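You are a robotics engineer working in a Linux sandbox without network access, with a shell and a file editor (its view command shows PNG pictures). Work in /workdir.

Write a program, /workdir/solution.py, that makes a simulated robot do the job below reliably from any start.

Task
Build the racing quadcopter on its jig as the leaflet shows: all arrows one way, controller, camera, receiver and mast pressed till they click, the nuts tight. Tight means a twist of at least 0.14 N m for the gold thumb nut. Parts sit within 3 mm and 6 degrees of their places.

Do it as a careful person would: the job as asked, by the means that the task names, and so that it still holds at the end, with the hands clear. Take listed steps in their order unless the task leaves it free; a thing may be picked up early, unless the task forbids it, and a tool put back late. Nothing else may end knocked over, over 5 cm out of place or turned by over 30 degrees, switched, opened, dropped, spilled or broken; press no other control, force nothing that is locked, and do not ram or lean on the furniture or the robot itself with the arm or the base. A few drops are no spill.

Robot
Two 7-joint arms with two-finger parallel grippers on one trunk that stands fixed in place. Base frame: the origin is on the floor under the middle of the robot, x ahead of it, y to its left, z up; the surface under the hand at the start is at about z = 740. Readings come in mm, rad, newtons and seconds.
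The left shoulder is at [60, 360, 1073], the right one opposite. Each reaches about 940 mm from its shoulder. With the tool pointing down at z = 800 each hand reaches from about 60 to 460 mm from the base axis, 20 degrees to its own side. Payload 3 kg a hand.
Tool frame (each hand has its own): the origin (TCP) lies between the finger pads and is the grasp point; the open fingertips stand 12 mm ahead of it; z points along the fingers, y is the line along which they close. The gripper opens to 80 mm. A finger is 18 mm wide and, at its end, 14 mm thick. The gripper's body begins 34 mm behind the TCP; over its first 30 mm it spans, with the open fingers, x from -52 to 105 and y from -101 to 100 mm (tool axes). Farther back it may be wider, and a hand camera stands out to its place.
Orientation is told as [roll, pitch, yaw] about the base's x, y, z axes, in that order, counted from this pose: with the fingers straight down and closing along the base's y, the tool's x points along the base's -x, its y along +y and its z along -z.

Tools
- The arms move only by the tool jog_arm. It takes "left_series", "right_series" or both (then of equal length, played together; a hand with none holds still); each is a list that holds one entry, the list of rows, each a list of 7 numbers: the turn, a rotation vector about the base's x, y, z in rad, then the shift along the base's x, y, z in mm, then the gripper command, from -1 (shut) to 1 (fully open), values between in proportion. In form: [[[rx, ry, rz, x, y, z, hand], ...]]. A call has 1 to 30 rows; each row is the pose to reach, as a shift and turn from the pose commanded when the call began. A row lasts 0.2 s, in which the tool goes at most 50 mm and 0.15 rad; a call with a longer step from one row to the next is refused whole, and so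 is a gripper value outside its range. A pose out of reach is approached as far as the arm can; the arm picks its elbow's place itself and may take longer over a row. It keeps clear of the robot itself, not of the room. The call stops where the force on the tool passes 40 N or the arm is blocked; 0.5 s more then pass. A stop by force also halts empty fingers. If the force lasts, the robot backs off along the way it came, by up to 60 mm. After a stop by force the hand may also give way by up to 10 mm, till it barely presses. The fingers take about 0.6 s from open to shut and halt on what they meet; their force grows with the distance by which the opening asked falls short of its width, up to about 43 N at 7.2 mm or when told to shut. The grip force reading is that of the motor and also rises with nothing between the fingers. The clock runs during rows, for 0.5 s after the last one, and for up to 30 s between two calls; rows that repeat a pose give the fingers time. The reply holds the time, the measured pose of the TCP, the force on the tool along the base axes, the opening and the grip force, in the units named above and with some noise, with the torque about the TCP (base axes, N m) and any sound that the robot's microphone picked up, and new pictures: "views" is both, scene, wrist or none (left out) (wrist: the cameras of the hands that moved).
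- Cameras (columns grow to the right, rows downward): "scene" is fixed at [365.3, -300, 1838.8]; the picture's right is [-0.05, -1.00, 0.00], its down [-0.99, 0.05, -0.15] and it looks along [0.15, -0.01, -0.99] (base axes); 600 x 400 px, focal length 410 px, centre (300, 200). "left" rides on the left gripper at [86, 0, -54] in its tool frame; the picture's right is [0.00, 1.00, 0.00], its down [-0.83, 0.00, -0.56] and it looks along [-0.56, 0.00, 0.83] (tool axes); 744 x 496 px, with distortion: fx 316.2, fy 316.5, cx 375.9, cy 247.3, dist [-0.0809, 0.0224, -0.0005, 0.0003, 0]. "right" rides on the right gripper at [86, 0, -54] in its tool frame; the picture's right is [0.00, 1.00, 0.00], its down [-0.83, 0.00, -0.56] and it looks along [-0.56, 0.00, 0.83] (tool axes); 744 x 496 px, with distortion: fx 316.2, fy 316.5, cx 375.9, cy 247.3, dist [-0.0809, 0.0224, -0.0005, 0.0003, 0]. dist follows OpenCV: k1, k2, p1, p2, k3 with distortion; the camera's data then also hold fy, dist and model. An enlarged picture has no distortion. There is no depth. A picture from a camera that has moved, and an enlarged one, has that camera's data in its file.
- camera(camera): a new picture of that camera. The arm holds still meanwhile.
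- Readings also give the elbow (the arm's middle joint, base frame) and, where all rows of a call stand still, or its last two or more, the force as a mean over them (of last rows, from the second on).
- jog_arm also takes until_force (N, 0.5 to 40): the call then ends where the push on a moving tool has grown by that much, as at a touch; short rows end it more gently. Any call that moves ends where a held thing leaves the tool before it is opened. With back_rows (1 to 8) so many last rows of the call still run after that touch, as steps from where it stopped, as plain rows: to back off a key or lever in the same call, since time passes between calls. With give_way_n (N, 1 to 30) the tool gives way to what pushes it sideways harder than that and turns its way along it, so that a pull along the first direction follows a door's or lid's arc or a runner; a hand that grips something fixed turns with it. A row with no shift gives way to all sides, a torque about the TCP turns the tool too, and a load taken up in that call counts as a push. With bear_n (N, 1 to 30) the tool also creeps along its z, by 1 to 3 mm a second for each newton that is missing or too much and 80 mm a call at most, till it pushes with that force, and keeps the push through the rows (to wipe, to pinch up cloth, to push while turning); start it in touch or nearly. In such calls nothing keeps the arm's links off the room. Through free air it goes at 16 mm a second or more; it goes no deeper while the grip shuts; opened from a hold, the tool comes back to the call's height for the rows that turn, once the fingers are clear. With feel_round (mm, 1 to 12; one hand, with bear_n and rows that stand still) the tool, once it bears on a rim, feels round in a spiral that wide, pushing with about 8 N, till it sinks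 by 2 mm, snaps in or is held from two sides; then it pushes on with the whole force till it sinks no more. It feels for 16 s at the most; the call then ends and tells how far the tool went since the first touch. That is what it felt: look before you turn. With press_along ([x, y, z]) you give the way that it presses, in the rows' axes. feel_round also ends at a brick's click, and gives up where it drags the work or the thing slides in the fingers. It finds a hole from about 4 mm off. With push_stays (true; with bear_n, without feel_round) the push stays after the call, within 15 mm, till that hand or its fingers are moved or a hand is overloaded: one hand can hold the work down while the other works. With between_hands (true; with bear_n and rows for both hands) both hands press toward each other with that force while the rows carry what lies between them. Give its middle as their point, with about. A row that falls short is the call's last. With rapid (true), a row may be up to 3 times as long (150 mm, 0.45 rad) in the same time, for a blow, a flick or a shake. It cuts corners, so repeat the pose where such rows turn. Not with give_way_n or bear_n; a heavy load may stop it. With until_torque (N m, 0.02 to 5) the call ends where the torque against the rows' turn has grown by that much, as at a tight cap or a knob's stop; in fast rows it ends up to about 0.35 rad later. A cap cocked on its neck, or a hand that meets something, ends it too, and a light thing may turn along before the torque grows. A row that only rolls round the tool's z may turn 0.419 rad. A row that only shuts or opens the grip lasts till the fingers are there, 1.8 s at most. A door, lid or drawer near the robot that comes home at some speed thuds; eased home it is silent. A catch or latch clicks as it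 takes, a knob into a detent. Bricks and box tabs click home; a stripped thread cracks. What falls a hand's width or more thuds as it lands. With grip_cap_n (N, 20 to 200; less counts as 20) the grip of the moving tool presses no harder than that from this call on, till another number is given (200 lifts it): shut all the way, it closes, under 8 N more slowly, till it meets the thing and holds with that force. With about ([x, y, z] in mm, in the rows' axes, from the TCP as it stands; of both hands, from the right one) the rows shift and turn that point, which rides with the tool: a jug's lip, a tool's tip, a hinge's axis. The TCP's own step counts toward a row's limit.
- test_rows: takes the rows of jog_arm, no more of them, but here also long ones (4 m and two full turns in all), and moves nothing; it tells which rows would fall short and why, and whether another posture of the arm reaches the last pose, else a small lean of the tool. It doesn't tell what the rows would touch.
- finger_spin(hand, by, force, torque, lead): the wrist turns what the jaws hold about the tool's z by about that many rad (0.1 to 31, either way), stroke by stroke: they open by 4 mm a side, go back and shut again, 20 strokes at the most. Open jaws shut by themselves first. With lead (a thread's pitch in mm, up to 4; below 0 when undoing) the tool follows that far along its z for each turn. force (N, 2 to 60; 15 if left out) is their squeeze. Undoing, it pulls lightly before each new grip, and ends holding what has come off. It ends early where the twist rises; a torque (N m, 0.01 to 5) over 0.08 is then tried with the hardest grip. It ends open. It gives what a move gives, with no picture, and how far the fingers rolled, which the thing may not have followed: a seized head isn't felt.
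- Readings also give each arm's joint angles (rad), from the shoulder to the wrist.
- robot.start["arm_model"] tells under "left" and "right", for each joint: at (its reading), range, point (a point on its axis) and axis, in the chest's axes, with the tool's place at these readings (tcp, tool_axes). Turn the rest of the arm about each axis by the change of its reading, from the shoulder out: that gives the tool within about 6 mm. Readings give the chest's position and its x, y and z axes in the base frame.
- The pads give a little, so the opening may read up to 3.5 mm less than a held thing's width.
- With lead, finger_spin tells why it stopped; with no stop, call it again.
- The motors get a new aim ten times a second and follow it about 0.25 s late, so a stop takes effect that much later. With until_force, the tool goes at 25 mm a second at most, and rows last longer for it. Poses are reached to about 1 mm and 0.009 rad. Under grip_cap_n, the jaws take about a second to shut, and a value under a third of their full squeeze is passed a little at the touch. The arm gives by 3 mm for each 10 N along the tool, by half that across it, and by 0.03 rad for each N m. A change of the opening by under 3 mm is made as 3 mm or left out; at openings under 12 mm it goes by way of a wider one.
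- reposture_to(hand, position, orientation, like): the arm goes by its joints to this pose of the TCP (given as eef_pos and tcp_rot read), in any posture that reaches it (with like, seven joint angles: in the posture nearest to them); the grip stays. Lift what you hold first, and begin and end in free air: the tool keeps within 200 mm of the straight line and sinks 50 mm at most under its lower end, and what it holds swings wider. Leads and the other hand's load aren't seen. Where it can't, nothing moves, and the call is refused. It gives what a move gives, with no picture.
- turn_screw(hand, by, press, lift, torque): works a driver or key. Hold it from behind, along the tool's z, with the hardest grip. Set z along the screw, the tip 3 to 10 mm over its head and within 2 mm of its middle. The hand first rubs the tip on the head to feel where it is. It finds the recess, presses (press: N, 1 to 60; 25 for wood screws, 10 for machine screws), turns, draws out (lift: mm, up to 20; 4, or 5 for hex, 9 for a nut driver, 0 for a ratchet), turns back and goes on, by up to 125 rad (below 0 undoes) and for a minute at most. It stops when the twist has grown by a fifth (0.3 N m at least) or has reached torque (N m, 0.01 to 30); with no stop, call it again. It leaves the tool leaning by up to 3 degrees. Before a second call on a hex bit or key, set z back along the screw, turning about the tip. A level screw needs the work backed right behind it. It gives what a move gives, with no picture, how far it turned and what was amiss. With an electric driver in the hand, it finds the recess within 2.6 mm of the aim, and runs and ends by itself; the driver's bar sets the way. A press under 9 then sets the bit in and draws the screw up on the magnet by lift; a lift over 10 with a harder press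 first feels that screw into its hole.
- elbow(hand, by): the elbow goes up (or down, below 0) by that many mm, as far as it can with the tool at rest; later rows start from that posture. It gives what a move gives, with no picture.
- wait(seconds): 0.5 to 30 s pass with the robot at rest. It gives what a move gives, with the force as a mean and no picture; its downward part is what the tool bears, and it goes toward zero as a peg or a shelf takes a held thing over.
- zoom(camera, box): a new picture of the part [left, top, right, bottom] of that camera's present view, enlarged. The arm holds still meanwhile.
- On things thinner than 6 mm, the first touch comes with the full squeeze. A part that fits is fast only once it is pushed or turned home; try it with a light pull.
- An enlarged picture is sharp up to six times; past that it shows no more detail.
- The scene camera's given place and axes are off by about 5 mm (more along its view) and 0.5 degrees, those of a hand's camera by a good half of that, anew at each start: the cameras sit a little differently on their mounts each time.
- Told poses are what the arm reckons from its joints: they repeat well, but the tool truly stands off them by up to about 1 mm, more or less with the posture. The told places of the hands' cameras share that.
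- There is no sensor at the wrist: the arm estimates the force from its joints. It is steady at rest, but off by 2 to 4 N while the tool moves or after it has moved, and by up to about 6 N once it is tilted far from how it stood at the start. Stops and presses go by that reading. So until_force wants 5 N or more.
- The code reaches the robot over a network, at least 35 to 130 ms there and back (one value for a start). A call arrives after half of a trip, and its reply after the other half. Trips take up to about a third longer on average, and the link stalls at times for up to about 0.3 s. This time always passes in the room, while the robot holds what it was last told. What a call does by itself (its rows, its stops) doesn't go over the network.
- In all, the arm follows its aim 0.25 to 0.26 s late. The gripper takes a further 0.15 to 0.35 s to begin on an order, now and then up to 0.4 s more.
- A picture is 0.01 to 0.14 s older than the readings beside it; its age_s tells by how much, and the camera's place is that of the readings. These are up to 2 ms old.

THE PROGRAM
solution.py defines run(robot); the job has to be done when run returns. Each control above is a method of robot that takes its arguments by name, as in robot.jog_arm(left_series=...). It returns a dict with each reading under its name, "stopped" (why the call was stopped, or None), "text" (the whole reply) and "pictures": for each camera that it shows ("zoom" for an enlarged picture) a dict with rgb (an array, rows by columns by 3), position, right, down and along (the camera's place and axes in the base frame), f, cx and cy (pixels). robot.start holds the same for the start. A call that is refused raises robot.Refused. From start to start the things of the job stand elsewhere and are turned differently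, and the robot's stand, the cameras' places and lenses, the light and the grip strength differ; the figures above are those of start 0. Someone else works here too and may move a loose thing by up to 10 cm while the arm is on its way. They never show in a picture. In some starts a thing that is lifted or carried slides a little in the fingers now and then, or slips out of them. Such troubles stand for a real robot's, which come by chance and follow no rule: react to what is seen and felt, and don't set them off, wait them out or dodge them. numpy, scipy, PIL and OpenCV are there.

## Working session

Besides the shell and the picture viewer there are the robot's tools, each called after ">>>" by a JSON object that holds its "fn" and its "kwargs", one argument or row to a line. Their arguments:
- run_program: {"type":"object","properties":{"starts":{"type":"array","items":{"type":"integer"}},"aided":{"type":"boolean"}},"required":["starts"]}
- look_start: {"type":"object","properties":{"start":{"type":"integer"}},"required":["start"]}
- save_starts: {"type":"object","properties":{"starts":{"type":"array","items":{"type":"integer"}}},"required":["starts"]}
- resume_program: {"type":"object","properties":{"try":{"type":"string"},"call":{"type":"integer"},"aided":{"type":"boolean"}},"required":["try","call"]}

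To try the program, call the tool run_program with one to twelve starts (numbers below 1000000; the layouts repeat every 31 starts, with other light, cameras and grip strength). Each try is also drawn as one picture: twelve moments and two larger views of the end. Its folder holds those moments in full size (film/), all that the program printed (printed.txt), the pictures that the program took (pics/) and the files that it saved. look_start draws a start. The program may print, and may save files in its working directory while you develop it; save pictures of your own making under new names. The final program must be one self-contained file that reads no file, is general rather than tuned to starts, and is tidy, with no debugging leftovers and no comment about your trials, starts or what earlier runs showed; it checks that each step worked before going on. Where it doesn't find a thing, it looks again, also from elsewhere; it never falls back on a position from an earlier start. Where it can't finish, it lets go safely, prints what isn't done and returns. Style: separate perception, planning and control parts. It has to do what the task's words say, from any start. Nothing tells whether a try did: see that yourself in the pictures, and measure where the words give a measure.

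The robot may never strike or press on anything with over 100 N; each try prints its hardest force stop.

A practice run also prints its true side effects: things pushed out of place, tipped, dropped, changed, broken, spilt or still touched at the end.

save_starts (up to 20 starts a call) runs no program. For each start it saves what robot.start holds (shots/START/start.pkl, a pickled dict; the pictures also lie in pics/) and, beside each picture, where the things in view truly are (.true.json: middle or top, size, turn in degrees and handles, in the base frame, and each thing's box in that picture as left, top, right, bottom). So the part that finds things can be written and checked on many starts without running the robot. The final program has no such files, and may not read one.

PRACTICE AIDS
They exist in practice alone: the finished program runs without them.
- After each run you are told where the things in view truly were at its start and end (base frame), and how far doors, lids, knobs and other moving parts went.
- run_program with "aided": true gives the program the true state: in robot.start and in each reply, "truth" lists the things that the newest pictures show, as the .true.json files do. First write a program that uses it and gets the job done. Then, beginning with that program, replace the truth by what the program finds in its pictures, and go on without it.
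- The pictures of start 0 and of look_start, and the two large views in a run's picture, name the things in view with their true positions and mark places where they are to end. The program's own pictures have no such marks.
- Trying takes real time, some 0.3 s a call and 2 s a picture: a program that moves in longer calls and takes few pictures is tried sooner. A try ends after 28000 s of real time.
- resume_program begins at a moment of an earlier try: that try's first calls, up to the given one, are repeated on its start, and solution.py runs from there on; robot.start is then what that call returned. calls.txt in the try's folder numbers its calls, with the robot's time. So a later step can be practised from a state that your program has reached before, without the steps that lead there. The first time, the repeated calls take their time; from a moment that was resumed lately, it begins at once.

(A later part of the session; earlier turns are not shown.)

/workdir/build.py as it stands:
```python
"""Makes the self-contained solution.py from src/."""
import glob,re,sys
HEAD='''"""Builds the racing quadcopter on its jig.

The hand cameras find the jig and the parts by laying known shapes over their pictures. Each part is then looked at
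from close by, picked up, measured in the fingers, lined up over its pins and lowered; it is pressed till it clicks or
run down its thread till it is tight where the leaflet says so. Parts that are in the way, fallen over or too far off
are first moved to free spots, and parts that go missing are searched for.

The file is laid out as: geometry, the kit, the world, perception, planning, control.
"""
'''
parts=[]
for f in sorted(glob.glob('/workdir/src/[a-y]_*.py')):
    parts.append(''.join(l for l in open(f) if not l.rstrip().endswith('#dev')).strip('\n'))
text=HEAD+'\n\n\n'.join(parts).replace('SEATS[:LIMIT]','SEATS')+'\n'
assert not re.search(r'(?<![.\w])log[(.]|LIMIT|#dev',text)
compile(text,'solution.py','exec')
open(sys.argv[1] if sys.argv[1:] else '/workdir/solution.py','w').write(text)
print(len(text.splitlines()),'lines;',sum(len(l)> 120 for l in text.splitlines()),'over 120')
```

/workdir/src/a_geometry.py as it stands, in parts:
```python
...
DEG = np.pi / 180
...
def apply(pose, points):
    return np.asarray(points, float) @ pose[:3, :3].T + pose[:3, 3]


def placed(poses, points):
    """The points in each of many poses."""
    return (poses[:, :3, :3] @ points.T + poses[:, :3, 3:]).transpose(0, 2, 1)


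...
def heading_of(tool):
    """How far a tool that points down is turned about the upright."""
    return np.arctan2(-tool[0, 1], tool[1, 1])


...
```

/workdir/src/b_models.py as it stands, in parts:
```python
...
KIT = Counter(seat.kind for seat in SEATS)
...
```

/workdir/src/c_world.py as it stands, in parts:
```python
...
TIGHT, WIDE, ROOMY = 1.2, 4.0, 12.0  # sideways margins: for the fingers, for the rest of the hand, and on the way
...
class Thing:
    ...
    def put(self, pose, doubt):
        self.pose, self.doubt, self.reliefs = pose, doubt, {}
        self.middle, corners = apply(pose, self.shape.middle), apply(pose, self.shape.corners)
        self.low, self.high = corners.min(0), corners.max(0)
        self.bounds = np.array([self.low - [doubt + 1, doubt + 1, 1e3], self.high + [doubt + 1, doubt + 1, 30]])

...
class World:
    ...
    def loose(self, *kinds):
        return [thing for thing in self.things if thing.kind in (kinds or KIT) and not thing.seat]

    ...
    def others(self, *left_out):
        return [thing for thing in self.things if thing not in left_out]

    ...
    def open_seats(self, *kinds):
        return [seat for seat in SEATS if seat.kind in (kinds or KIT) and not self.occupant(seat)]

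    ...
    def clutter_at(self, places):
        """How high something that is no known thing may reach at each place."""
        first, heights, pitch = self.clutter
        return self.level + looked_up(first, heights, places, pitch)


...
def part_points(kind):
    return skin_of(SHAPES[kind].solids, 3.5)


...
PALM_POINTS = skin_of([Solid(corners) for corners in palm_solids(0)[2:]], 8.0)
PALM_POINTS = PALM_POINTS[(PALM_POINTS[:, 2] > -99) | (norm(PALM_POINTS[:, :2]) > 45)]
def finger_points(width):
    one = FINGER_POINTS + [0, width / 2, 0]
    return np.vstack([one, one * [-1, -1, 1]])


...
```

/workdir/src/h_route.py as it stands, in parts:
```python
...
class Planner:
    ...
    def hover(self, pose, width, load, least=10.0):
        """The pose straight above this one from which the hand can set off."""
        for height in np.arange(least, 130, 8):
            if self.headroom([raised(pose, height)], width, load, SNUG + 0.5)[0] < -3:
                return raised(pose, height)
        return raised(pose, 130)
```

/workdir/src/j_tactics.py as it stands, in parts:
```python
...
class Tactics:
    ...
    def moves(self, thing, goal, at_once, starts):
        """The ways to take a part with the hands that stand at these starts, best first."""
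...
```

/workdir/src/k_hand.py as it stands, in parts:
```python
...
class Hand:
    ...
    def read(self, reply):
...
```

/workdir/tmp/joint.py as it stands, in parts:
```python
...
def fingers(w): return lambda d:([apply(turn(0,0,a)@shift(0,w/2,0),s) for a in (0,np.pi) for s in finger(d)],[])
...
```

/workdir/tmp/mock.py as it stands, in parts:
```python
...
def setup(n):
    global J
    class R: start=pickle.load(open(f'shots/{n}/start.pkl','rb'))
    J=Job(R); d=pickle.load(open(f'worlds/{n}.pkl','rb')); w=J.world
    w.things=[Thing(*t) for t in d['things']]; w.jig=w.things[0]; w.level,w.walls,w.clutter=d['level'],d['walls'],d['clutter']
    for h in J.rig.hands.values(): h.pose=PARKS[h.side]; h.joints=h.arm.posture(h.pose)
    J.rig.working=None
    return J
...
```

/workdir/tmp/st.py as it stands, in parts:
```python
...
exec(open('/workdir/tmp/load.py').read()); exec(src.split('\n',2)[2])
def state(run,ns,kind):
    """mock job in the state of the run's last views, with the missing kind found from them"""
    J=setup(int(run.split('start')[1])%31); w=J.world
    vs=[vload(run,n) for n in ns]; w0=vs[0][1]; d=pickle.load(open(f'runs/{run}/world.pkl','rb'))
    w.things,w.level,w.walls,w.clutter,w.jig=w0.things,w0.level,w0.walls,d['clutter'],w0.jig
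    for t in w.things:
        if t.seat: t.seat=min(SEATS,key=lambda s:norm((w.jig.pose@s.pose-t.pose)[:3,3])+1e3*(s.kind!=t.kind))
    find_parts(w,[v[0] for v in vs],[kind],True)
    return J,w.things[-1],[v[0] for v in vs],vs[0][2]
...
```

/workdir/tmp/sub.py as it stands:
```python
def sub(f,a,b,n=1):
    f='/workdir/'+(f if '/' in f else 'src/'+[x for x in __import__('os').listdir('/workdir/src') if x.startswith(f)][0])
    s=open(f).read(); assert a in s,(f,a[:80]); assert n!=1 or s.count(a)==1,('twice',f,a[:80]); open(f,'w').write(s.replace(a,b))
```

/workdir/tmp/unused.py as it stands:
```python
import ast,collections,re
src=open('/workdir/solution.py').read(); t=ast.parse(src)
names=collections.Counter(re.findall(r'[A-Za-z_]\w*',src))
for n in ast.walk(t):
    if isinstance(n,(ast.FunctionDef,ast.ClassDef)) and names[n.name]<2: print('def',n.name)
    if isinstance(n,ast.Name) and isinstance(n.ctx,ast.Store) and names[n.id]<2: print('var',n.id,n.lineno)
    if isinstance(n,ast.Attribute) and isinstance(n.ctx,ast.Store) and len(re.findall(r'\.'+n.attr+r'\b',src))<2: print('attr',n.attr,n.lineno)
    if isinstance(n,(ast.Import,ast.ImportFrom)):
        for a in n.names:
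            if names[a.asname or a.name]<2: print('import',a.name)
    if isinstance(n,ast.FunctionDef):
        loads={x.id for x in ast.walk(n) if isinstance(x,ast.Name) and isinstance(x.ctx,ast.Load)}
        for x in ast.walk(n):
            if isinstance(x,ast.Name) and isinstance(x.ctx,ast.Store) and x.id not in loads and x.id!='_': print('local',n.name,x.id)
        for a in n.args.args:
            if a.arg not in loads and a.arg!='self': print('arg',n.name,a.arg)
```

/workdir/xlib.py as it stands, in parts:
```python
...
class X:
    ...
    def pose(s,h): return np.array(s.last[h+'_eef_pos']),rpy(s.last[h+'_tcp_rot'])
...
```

```bash
cd /workdir/tmp && cat > fx.py <<'EOF'
from sub import sub
sub('h_', '''    def headroom(self, poses, width, load, margin=ROOMY):
        """How far the hand, with its load, has to go up at each pose to pass over everything."""
        poses, things = np.array(poses), self.world.others(load and load.thing)
        points = [finger_points(width)[::3], PALM_POINTS[::2]]
        points += [apply(load.hold, part_points(load.thing.kind))] if load else []
        points = placed(poses, np.vstack(points))
        rise = self.world.rise(points, margin, things) + margin
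        if margin < ROOMY:
            return rise
        clutter = (self.world.clutter_at(points) - points[..., 2]).max(1)
        return np.maximum(rise, np.minimum(clutter, 60 + self.world.level - poses[:, 2, 3]))
''', '''    def over_clutter(self, poses, width, load):
        """How far the hand, with its load, has to go up at each pose to pass over what is no known thing."""
        points = hand_points(poses, width, load)
        rise = (self.world.clutter_at(points) - points[..., 2]).max(1)
        return np.minimum(rise, 60 + self.world.level - np.array(poses)[:, 2, 3])

    def headroom(self, poses, width, load, margin=ROOMY):
        """How far the hand, with its load, has to go up at each pose to pass over everything."""
        rise = self.world.rise(hand_points(poses, width, load), margin, self.world.others(load and load.thing)) + margin
        return rise if margin < ROOMY else np.maximum(rise, self.over_clutter(poses, width, load))
''')
sub('h_', '''        for height in np.arange(least, 130, 8):
''', '''        for height in np.arange(max(least, self.over_clutter([pose], width, load)[0] + 4), 130, 8):
''')
sub('h_', '''class Planner''', '''def hand_points(poses, width, load):
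    """Points of the hand and its load, at each of these poses."""
    points = [finger_points(width)[::3], PALM_POINTS[::2]]
    points += [apply(load.hold, part_points(load.thing.kind))] if load else []
    return placed(np.array(poses), np.vstack(points))


class Planner''')
sub('i_', '''            palm = placed(final, PALM_POINTS[::3])
''', '''            palm, fingers = placed(final, PALM_POINTS[::3]), placed(final, finger_points(opening + 12)[::3])
''')
sub('i_', '''            price = price + 1.5 * ((world.clutter_at(palm) > palm[..., 2]).sum(1) > 2)
''', '''            price = price + 1.5 * ((world.clutter_at(palm) > palm[..., 2]).sum(1) > 2)
            price = price + 1.5 * ((world.clutter_at(fingers) > fingers[..., 2] + 6).sum(1) > 2)
''')
EOF
python3 fx.py; cd ..; sed -n 1,22p src/h_*.py; grep -n "def finger_points" -B2 -A8 src/c_*.py; sed -n 1,60p tmp/mock.py | cut -c1-200
```

```text
# =====================================================================================
# Planning, part 2: routes through free air
# =====================================================================================

STRIDE, SWING = 46.0, 0.14  # the longest step and turn of one row
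SNUG = 2.5  # the sideways margin that will do near the two ends of a route
SWIVELS = (0.0, -0.3, 0.3, -0.65, 0.65)
PARKS = {"left": shift(360, 520, 1000) @ TOOL_DOWN, "right": shift(380, -380, 990) @ TOOL_DOWN}
HAND_CORNERS = np.array([(0, 0, 12), (0, 104, -60), (0, -104, -60), (106, 0, -60), (0, 0, -250)])
Stop = namedtuple("Stop", "pose joints")


def leg(start, end):
    """Rows that lead straight from one pose to another, and start and end gently."""
    step = step_between(start, end)
    length = max(norm(step[:3]) / STRIDE, norm(step[3:]) / SWING, 0.01)
    strides = np.array([0.45] + [1.0] * max(0, int(np.ceil(length - 0.9))) + [0.45] * int(length > 0.45))
    return [moved(start, share * step) for share in np.cumsum(strides) / strides.sum()]


def subdivided(start, end):
    step = step_between(start, end)
150-
151-
152:def finger_points(width):
153-    one = FINGER_POINTS + [0, width / 2, 0]
154-    return np.vstack([one, one * [-1, -1, 1]])
155-
156-
157-def finger_rise(world, poses, width, things, margin=TIGHT):
158-    return world.rise(placed(poses, finger_points(width)), margin, things) + 0.3
159-
160-
"""kinematic stand-in for the robot: python3 tmp/mock.py [-v] layouts"""
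exec(open('/workdir/tmp/load.py').read())
V='-v' in sys.argv
class L:
    t=0; notes=[]
    def __call__(s,*a):
        if a[0]=='take' and (a[3]!='direct' or abs(a[7])>8): s.notes.append(f"{a[1].replace(' ','')[:7]}:{a[2][0]}{dict(direct='',skew='~',relay='>')[a[3]]}"+(f"{a[7]}" if abs(a[7])>8 else '')+(f"!{a[
        if a[0]=='stroke': s.notes.append(f'HOE({a[1]},{norm(a[3]):.0f},{a[4]},{a[5]})')
        if V and a[0] in('take','set down','stroke','blocked','tidy'): print(*a,flush=True)
    def say(s,*a): print('   !',*a,flush=True)
    def __getattr__(s,k): return lambda *a:None
log=L(); LIMIT=99; SPINS=6; OFFSET=(0,0)
def jog(h,steps,**o):
    p0=h.pose; h.stopped=None
    for st in steps:
        q=h.arm.track(h.joints,moved(p0,np.array(st)))
        if q is None or h.arm.slack(q)<-0.9: print('   ! IK fail',h.side,moved(p0,np.array(st))[:3,3]); break
        h.joints=q; h.pose=moved(p0,np.array(st))
    log.t+=.2*len(steps)+.6; h.width=h.opening if h.opening else h.expect
def use(h,tool,**a):
    h.stopped='torque asked for'
    if tool=='reposture_to':
        q=np.array(a['like']); log.t+=.9+1.31*np.abs(q-h.joints).max(); h.joints=q; h.pose=h.arm.forward(q)[0]; h.stopped=None
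        if V and abs(q[2])>.1: print('   swivel',q[2])
Hand.jog=jog; Hand.use=use
_p=Handler.pinch
def pinch(s,h,t,g): h.expect=g.pinch.width-1.5; return _p(s,h,t,g)
Handler.pinch=pinch
def inspect(s,h,t):
    t.put(t.pose,.4)
    for o in s.world.loose():
        if o.doubt>1 and norm(o.middle-t.middle)<45: o.put(o.pose,.8)
    return True
Scout.inspect=inspect; Scout.measure_load=lambda s,h,v=None:True; Scout.finds_seated=lambda *a:True; Scout.take_stock=lambda *a:None
Handler.press_home=lambda *a:True
def search(s,kind,near=None): raise Unfinished('search '+kind)
Scout.search=search
def again(s,t,near):
    if not s.look_at(near): print('   ! no view',near)
    t.put(t.pose,1.5)
Scout.find_again=again; Scout.review=lambda s,t:t.put(t.pose,1.5)
class FV:
    def behind(s,b): return s
Hand.look=lambda h,a=None:FV(); build_fit=lambda w,v:Fit(w.jig.pose,1)
def setup(n):
    global J
    class R: start=pickle.load(open(f'shots/{n}/start.pkl','rb'))
    J=Job(R); d=pickle.load(open(f'worlds/{n}.pkl','rb')); w=J.world
    w.things=[Thing(*t) for t in d['things']]; w.jig=w.things[0]; w.level,w.walls,w.clutter=d['level'],d['walls'],d['clutter']
    for h in J.rig.hands.values(): h.pose=PARKS[h.side]; h.joints=h.arm.posture(h.pose)
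    J.rig.working=None
    return J
if __name__=='__main__':
  for n in [int(a) for a in sys.argv[1:] if a[0]!='-']:
    setup(n); t0=time.time(); log.t=0; log.notes=[]; print('==',n,flush=True)
    try:
        J.build()
        J.withdraw()
    except Unfinished as e: print('   FAILED',e,20-len(J.world.open_seats()))
    print('  ',' '.join(log.notes),f'sim {log.t:.0f} cpu {time.time()-t0:.0f}',flush=True)
```

```bash
cd /workdir && env -u OMP_NUM_THREADS nproc; export OMP_NUM_THREADS=1; mkdir -p tmp/mk && cat > tmp/m27.py <<'EOF'
exec(open('/workdir/tmp/st.py').read().split("def state")[0])
for src in ('worlds/27.pkl','runs/038_start244/world.pkl','runs/027_start120/world.pkl'):
    J=setup(27); w=J.world; d=pickle.load(open(src,'rb')); w.clutter=d['clutter'] if len(d['clutter'])==3 else w.clutter
    nut=max(w.loose('nut'),key=lambda t:t.middle[1]); w.things=[t for t in w.things if t.kind not in KIT or t is nut]; nut.put(nut.pose,0.4)
    print(src,nut.middle.round())
    for m in itertools.islice(J.tactics.moves(nut,w.open_seats('nut')[0],True,{s:h.pose for s,h in J.rig.hands.items()}),6):
        g=m.grasp; hv=J.rig.planners[m.side].hover(g.pose,80,None); f=apply(g.pose,finger_points(g.opening))
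        print('  ',m.side,'head',round(heading_of(g.pose)/DEG),'lean',round(np.arcsin(g.pose[2,0])/DEG),'open',g.opening,'cost',round(g.cost,2),'hover',round(hv[2,3]-g.pose[2,3]),'finger max y (low)',f[f[:,2]<w.level+25][:,1].max().round())
EOF
python3 tmp/m27.py; (seq 0 30 | xargs -P 12 -I{} sh -c 'timeout 500 python3 tmp/mock.py {} > tmp/mk/{}.txt 2>&1' &)
```

```text
2
worlds/27.pkl [755. 245. 746.]
   left head -84 lean 0 open 33.2 cost 0.0 hover 10 finger max y (low) 257.0
   left head 96 lean 0 open 33.2 cost 0.0 hover 10 finger max y (low) 257.0
   left head 111 lean 0 open 33.2 cost 0.0 hover 10 finger max y (low) 265.0
   left head -69 lean 15 open 33.2 cost 0.4 hover 10 finger max y (low) 267.0
   left head 141 lean 0 open 33.2 cost 0.0 hover 10 finger max y (low) 276.0
   left head 81 lean -15 open 33.2 cost 0.4 hover 10 finger max y (low) 262.0
runs/038_start244/world.pkl [755. 245. 746.]
   left head -84 lean 0 open 33.2 cost 0.0 hover 10 finger max y (low) 257.0
   left head 96 lean 0 open 33.2 cost 0.0 hover 10 finger max y (low) 257.0
   left head 111 lean 0 open 33.2 cost 0.0 hover 10 finger max y (low) 265.0
   left head -69 lean 15 open 33.2 cost 0.4 hover 10 finger max y (low) 267.0
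   left head 141 lean 0 open 33.2 cost 0.0 hover 10 finger max y (low) 276.0
   left head 81 lean -15 open 33.2 cost 0.4 hover 10 finger max y (low) 262.0
runs/027_start120/world.pkl [755. 245. 746.]
   left head -84 lean 0 open 33.2 cost 0.0 hover 10 finger max y (low) 257.0
   left head 96 lean 0 open 33.2 cost 0.0 hover 10 finger max y (low) 257.0
   left head 111 lean 0 open 33.2 cost 0.0 hover 10 finger max y (low) 265.0
   left head -69 lean 15 open 33.2 cost 0.4 hover 10 finger max y (low) 267.0
   left head 141 lean 0 open 33.2 cost 0.0 hover 10 finger max y (low) 276.0
   left head 81 lean -15 open 33.2 cost 0.4 hover 10 finger max y (low) 262.0
```

```bash
cd /workdir && for i in $(seq 110); do pgrep -f tmp/mock.py >/dev/null || break; sleep 5; done; for n in $(seq 0 30); do tr '\n' ' ' < tmp/mk/$n.txt | cut -c1-230; echo; done
```

```text
== 0    bottomp:l>-26 nut:r>49!690 powerbo:r~-15 receive:r~49 camera:r>-26 camera:r>-26 sim 658 cpu 111 

== 1    deckpla:r> standof:r> bottomp:l> receive:r>-26 camera:r~ camera:r>-26 standof:l>-15 standof:r>-26 nut:r>-15 mast:l> sim 751 cpu 160 

== 2    nut:r>-15 bottomp:l> mast:l>28 nut:l>49!699 orangea:r40 HOE(power board,114,26,683) deckpla:r> receive:r>15 camera:r> camera:r>-26 standof:l> sim 780 cpu 192 

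== 3    standof:r> orangea:r40 HOE(nut,104,26,684) bottomp:l> orangea:r> whitear:r> receive:r~49 camera:r>-26 standof:l>-15 nut:l>-15 mast:l> sim 771 cpu 200 

== 4    standof:r> topplat:r> nut:r>-15 deckpla:l> powerbo:r>15 camera:r>49 standof:l> standof:l>-15 standof:l>15 nut:r>-15 mast:l> sim 760 cpu 175 

== 5    topplat:r> deckpla:r> nut:r>-15 bottomp:l> powerbo:r> receive:r~40 camera:r> camera:r>49 standof:l> standof:r>-26 nut:r>-15 mast:l>-34 sim 795 cpu 173 

== 6    deckpla:r> orangea:r> orangea:r-26 HOE(receiver,114,32,548) standof:r> nut:r> orangea:r-26 HOE(power board,90,17,681) bottomp:l> powerbo:r> camera:r>40 camera:r>-26 standof:l> standof:l>-26 nut:r>-26 mast:l> sim 906 cpu 32

== 7    standof:r> nut:r>-15 whitear:r28 HOE(power board,98,17,682) bottomp:l> whitear:r>28 powerbo:r> control:r>-15 camera:r>49 mast:l>-15!689 sim 727 cpu 188 

== 8    ! way out top plate [0.   0.   1.23]    ! way out top plate [-8.  0.  0.]    standof:r> control:r> powerbo:r>-26!695 standof:l>-34!709 bottomp:r> camera:r~ camera:r>-26 standof:r>-34 nut:r>-15 mast:l>-15 sim 766 cpu 174 

== 9    FAILED search nut 18    bottomp:r> standof:r> orangea:r40 HOE(camera,114,26,686) orangea:r>15 powerbo:r> receive:r>49 camera:r>-15 standof:r>-26 nut:r>-15 sim 713 cpu 180 

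== 10    standof:r> standof:r> bottomp:r> powerbo:r~ camera:r>49 standof:l> standof:l>-26 topplat:l>-15 nut:l>49 sim 746 cpu 164 

== 11    standof:r> control:r>-26!709 orangea:r49 HOE(power board,114,21,684) orangea:r-34 HOE(power board,66,38,666) bottomp:l> receive:r>-15 camera:r> camera:r>49 standof:l> topplat:r>-11 nut:l>-15 mast:l>-34!689 sim 869 cpu 260

== 12    topplat:r> orangea:r>55 whitear:r> camera:r>-26 standof:l>-26 standof:r>-34 mast:l> sim 716 cpu 135 

== 13    whitear:r40 HOE(controller,83,32,682) bottomp:l> whitear:r> deckpla:l> control:r>-15 receive:r>-15 camera:r>-26 standof:l>-34 mast:l> sim 761 cpu 180 

== 14    topplat:r> nut:r>-15 nut:r>-15 whitear:r~49 bottomp:l> orangea:r>40 orangea:r>15 receive:r~49 camera:r> camera:r>-26 standof:l> nut:l> mast:l>-26 sim 829 cpu 177 

== 15    ! travel right no route [435. -15. 771.] [ 415. -135.  807.]    ! way out deck plate [0. 0. 0.]    ! way out deck plate [-4.    6.93  1.57]    nut:r>49 control:r> orangea:r40 HOE(receiver,114,26,519) bottomp:l> whitear:r>

== 16    standof:r> standof:r> nut:r>49 nut:r>-15 nut:r>-15 bottomp:l> whitear:r>-15 whitear:r>-15 powerbo:r>49 receive:r~40 camera:r~-26 camera:r>-26 standof:l>-26 mast:l> sim 874 cpu 186 

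== 17    orangea:r-34 HOE(receiver,114,32,341) nut:r>-15 powerbo:r~-26!690 whitear:r>-15 camera:r>49 standof:l>-15 topplat:l> mast:l>-26 sim 757 cpu 155 

== 18    standof:r> nut:r>-15 nut:r>-15 bottomp:l> orangea:r>15 deckpla:l> control:r>28!694 camera:r>-26 standof:l> mast:l>15 sim 732 cpu 158 

== 19    deckpla:r> receive:r~40 mast:l>49!693 bottomp:l> orangea:r> control:r~-15 camera:r>49 standof:r>-15 standof:l>15 nut:r>15 sim 770 cpu 180 

== 20    standof:r> orangea:r40 HOE(power board,114,38,677) orangea:r40 HOE(nut,114,21,670) bottomp:r>-26 whitear:r> deckpla:l> camera:r>-26 standof:l>!692 nut:r>-15 sim 768 cpu 197 

== 21    standof:r> topplat:r> nut:r> whitear:r40 HOE(power board,98,21,683) whitear:r>15 receive:r>-15 camera:r>49 standof:r>-15 standof:l> nut:l> mast:l> sim 792 cpu 169 

== 22    standof:r> mast:r>49!705 orangea:r40 HOE(receiver,114,32,687) powerbo:r~49!693 camera:r> camera:r>49 standof:l>!689 standof:l>-15 sim 719 cpu 150 

== 23    nut:r>49!695 standof:l>40!704 whitear:r40 HOE(camera,114,26,674) orangea:r> powerbo:r> receive:r>15 camera:r> camera:r>-26 standof:l> standof:l> nut:r>15 mast:l>-15 sim 828 cpu 175 

== 24    camera:r~49!702 bottomp:l>-15 orangea:r>-15!689 orangea:r> camera:r>-26 standof:r>15 standof:l>-15 mast:l>-34!690 sim 738 cpu 117 

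== 25    receive:r~55 standof:r> standof:r> whitear:r>-26 bottomp:l>!690 deckpla:l> camera:r> camera:r>-26 mast:l> sim 732 cpu 113 

== 26    bottomp:l>!690 whitear:r> deckpla:r> camera:r~-26 camera:r>-26 standof:r>15 standof:l> nut:r>-26 mast:l>15 sim 759 cpu 110 

== 27    deckpla:r> nut:r>-15 nut:r>-26!697 bottomp:r> powerbo:r>40 camera:r>49 camera:r>-26 standof:l> standof:l>-15 standof:r>-26 topplat:r> nut:l> mast:l>-34 sim 814 cpu 122 

== 28    standof:r> orangea:r28 HOE(nut,45,21,683) bottomp:l> orangea:r> whitear:r> deckpla:r> powerbo:r~-15 camera:r>49 nut:r>-26 nut:r>-15 nut:r>15 mast:l>-15 sim 825 cpu 128 

== 29    standof:r> standof:l>55 orangea:r28 HOE(nut,114,21,680) nut:r>49 bottomp:l> whitear:r> deckpla:r> powerbo:r> camera:r>-26 standof:l>-34 mast:l> sim 788 cpu 106 

== 30    standof:r> whitear:r28 HOE(nut,45,21,677) standof:l>55!702 bottomp:l>23 powerbo:r> receive:r~40 camera:r>-15 standof:l>-15 nut:r>-26 mast:l> sim 779 cpu 99 
```

```bash
cd /workdir && export OMP_NUM_THREADS=1; cat tmp/mk/15.txt; python3 - <<'EOF'
import pickle
from collections import Counter
print(Counter(t[0] for t in pickle.load(open('worlds/9.pkl','rb'))['things'])['nut'],'nuts in the stored mock world 9')
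EOF
sed "s#/workdir/src/#/workdir/bak/src_053/#" tmp/load.py > tmp/load_old.py; sed "s#tmp/load.py#tmp/load_old.py#" tmp/mock.py > tmp/mock_old.py; (python3 tmp/mock_old.py 15 &  python3 tmp/mock_old.py 27 & wait); python3 build.py; python3 tmp/unused.py | head; diff bak/solution_053.py solution.py
```

```text
== 15
   ! travel right no route [435. -15. 771.] [ 415. -135.  807.]
   ! way out deck plate [0. 0. 0.]
   ! way out deck plate [-4.    6.93  1.57]
   nut:r>49 control:r> orangea:r40 HOE(receiver,114,26,519) bottomp:l> whitear:r> whitear:r> deckpla:l> camera:r> camera:r>49 standof:r>-15 standof:l> topplat:l>-26 nut:r>-15 nut:l>-15 mast:l> sim 918 cpu 232
3 nuts in the stored mock world 9
== 15
== 27
   ! travel right no route [435. -15. 771.] [ 415. -135.  807.]
   ! way out deck plate [0. 0. 0.]
   ! way out deck plate [-4.    6.93  1.57]
   deckpla:r> nut:r>-15 nut:r>-26!697 bottomp:r> powerbo:r>40 camera:r>49 camera:r>-26 standof:l> standof:l>-15 standof:r>-26 topplat:r> nut:l> mast:l>-34 sim 812 cpu 25
   nut:r>-15 control:r> orangea:r40 HOE(receiver,114,26,519) bottomp:l> whitear:r> whitear:r> deckpla:l> camera:r> camera:r>49 standof:r>-15 standof:l> topplat:l>-26 nut:r>-15 nut:l>-15 mast:l> sim 932 cpu 31
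3024 lines; 0 over 120
1699a1700,1706
> def hand_points(poses, width, load):
>     """Points of the hand and its load, at each of these poses."""
>     points = [finger_points(width)[::3], PALM_POINTS[::2]]
>     points += [apply(load.hold, part_points(load.thing.kind))] if load else []
>     return placed(np.array(poses), np.vstack(points))
> 
> 
1728a1736,1741
>     def over_clutter(self, poses, width, load):
>         """How far the hand, with its load, has to go up at each pose to pass over what is no known thing."""
>         points = hand_points(poses, width, load)
>         rise = (self.world.clutter_at(points) - points[..., 2]).max(1)
>         return np.minimum(rise, 60 + self.world.level - np.array(poses)[:, 2, 3])
> 
1731,1739c1744,1745
<         poses, things = np.array(poses), self.world.others(load and load.thing)
<         points = [finger_points(width)[::3], PALM_POINTS[::2]]
<         points += [apply(load.hold, part_points(load.thing.kind))] if load else []
<         points = placed(poses, np.vstack(points))
<         rise = self.world.rise(points, margin, things) + margin
<         if margin < ROOMY:
<             return rise
<         clutter = (self.world.clutter_at(points) - points[..., 2]).max(1)
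<         return np.maximum(rise, np.minimum(clutter, 60 + self.world.level - poses[:, 2, 3]))
---
>         rise = self.world.rise(hand_points(poses, width, load), margin, self.world.others(load and load.thing)) + margin
>         return rise if margin < ROOMY else np.maximum(rise, self.over_clutter(poses, width, load))
1810c1816
<         for height in np.arange(least, 130, 8):
---
>         for height in np.arange(max(least, self.over_clutter([pose], width, load)[0] + 4), 130, 8):
1907c1913
<             palm = placed(final, PALM_POINTS[::3])
---
>             palm, fingers = placed(final, PALM_POINTS[::3]), placed(final, finger_points(opening + 12)[::3])
1910a1917
>             price = price + 1.5 * ((world.clutter_at(fingers) > fingers[..., 2] + 6).sum(1) > 2)
```

```bash
cd /workdir && cp solution.py bak/solution_054.py && cp -r src bak/src_054
```

```text
(no output)
```

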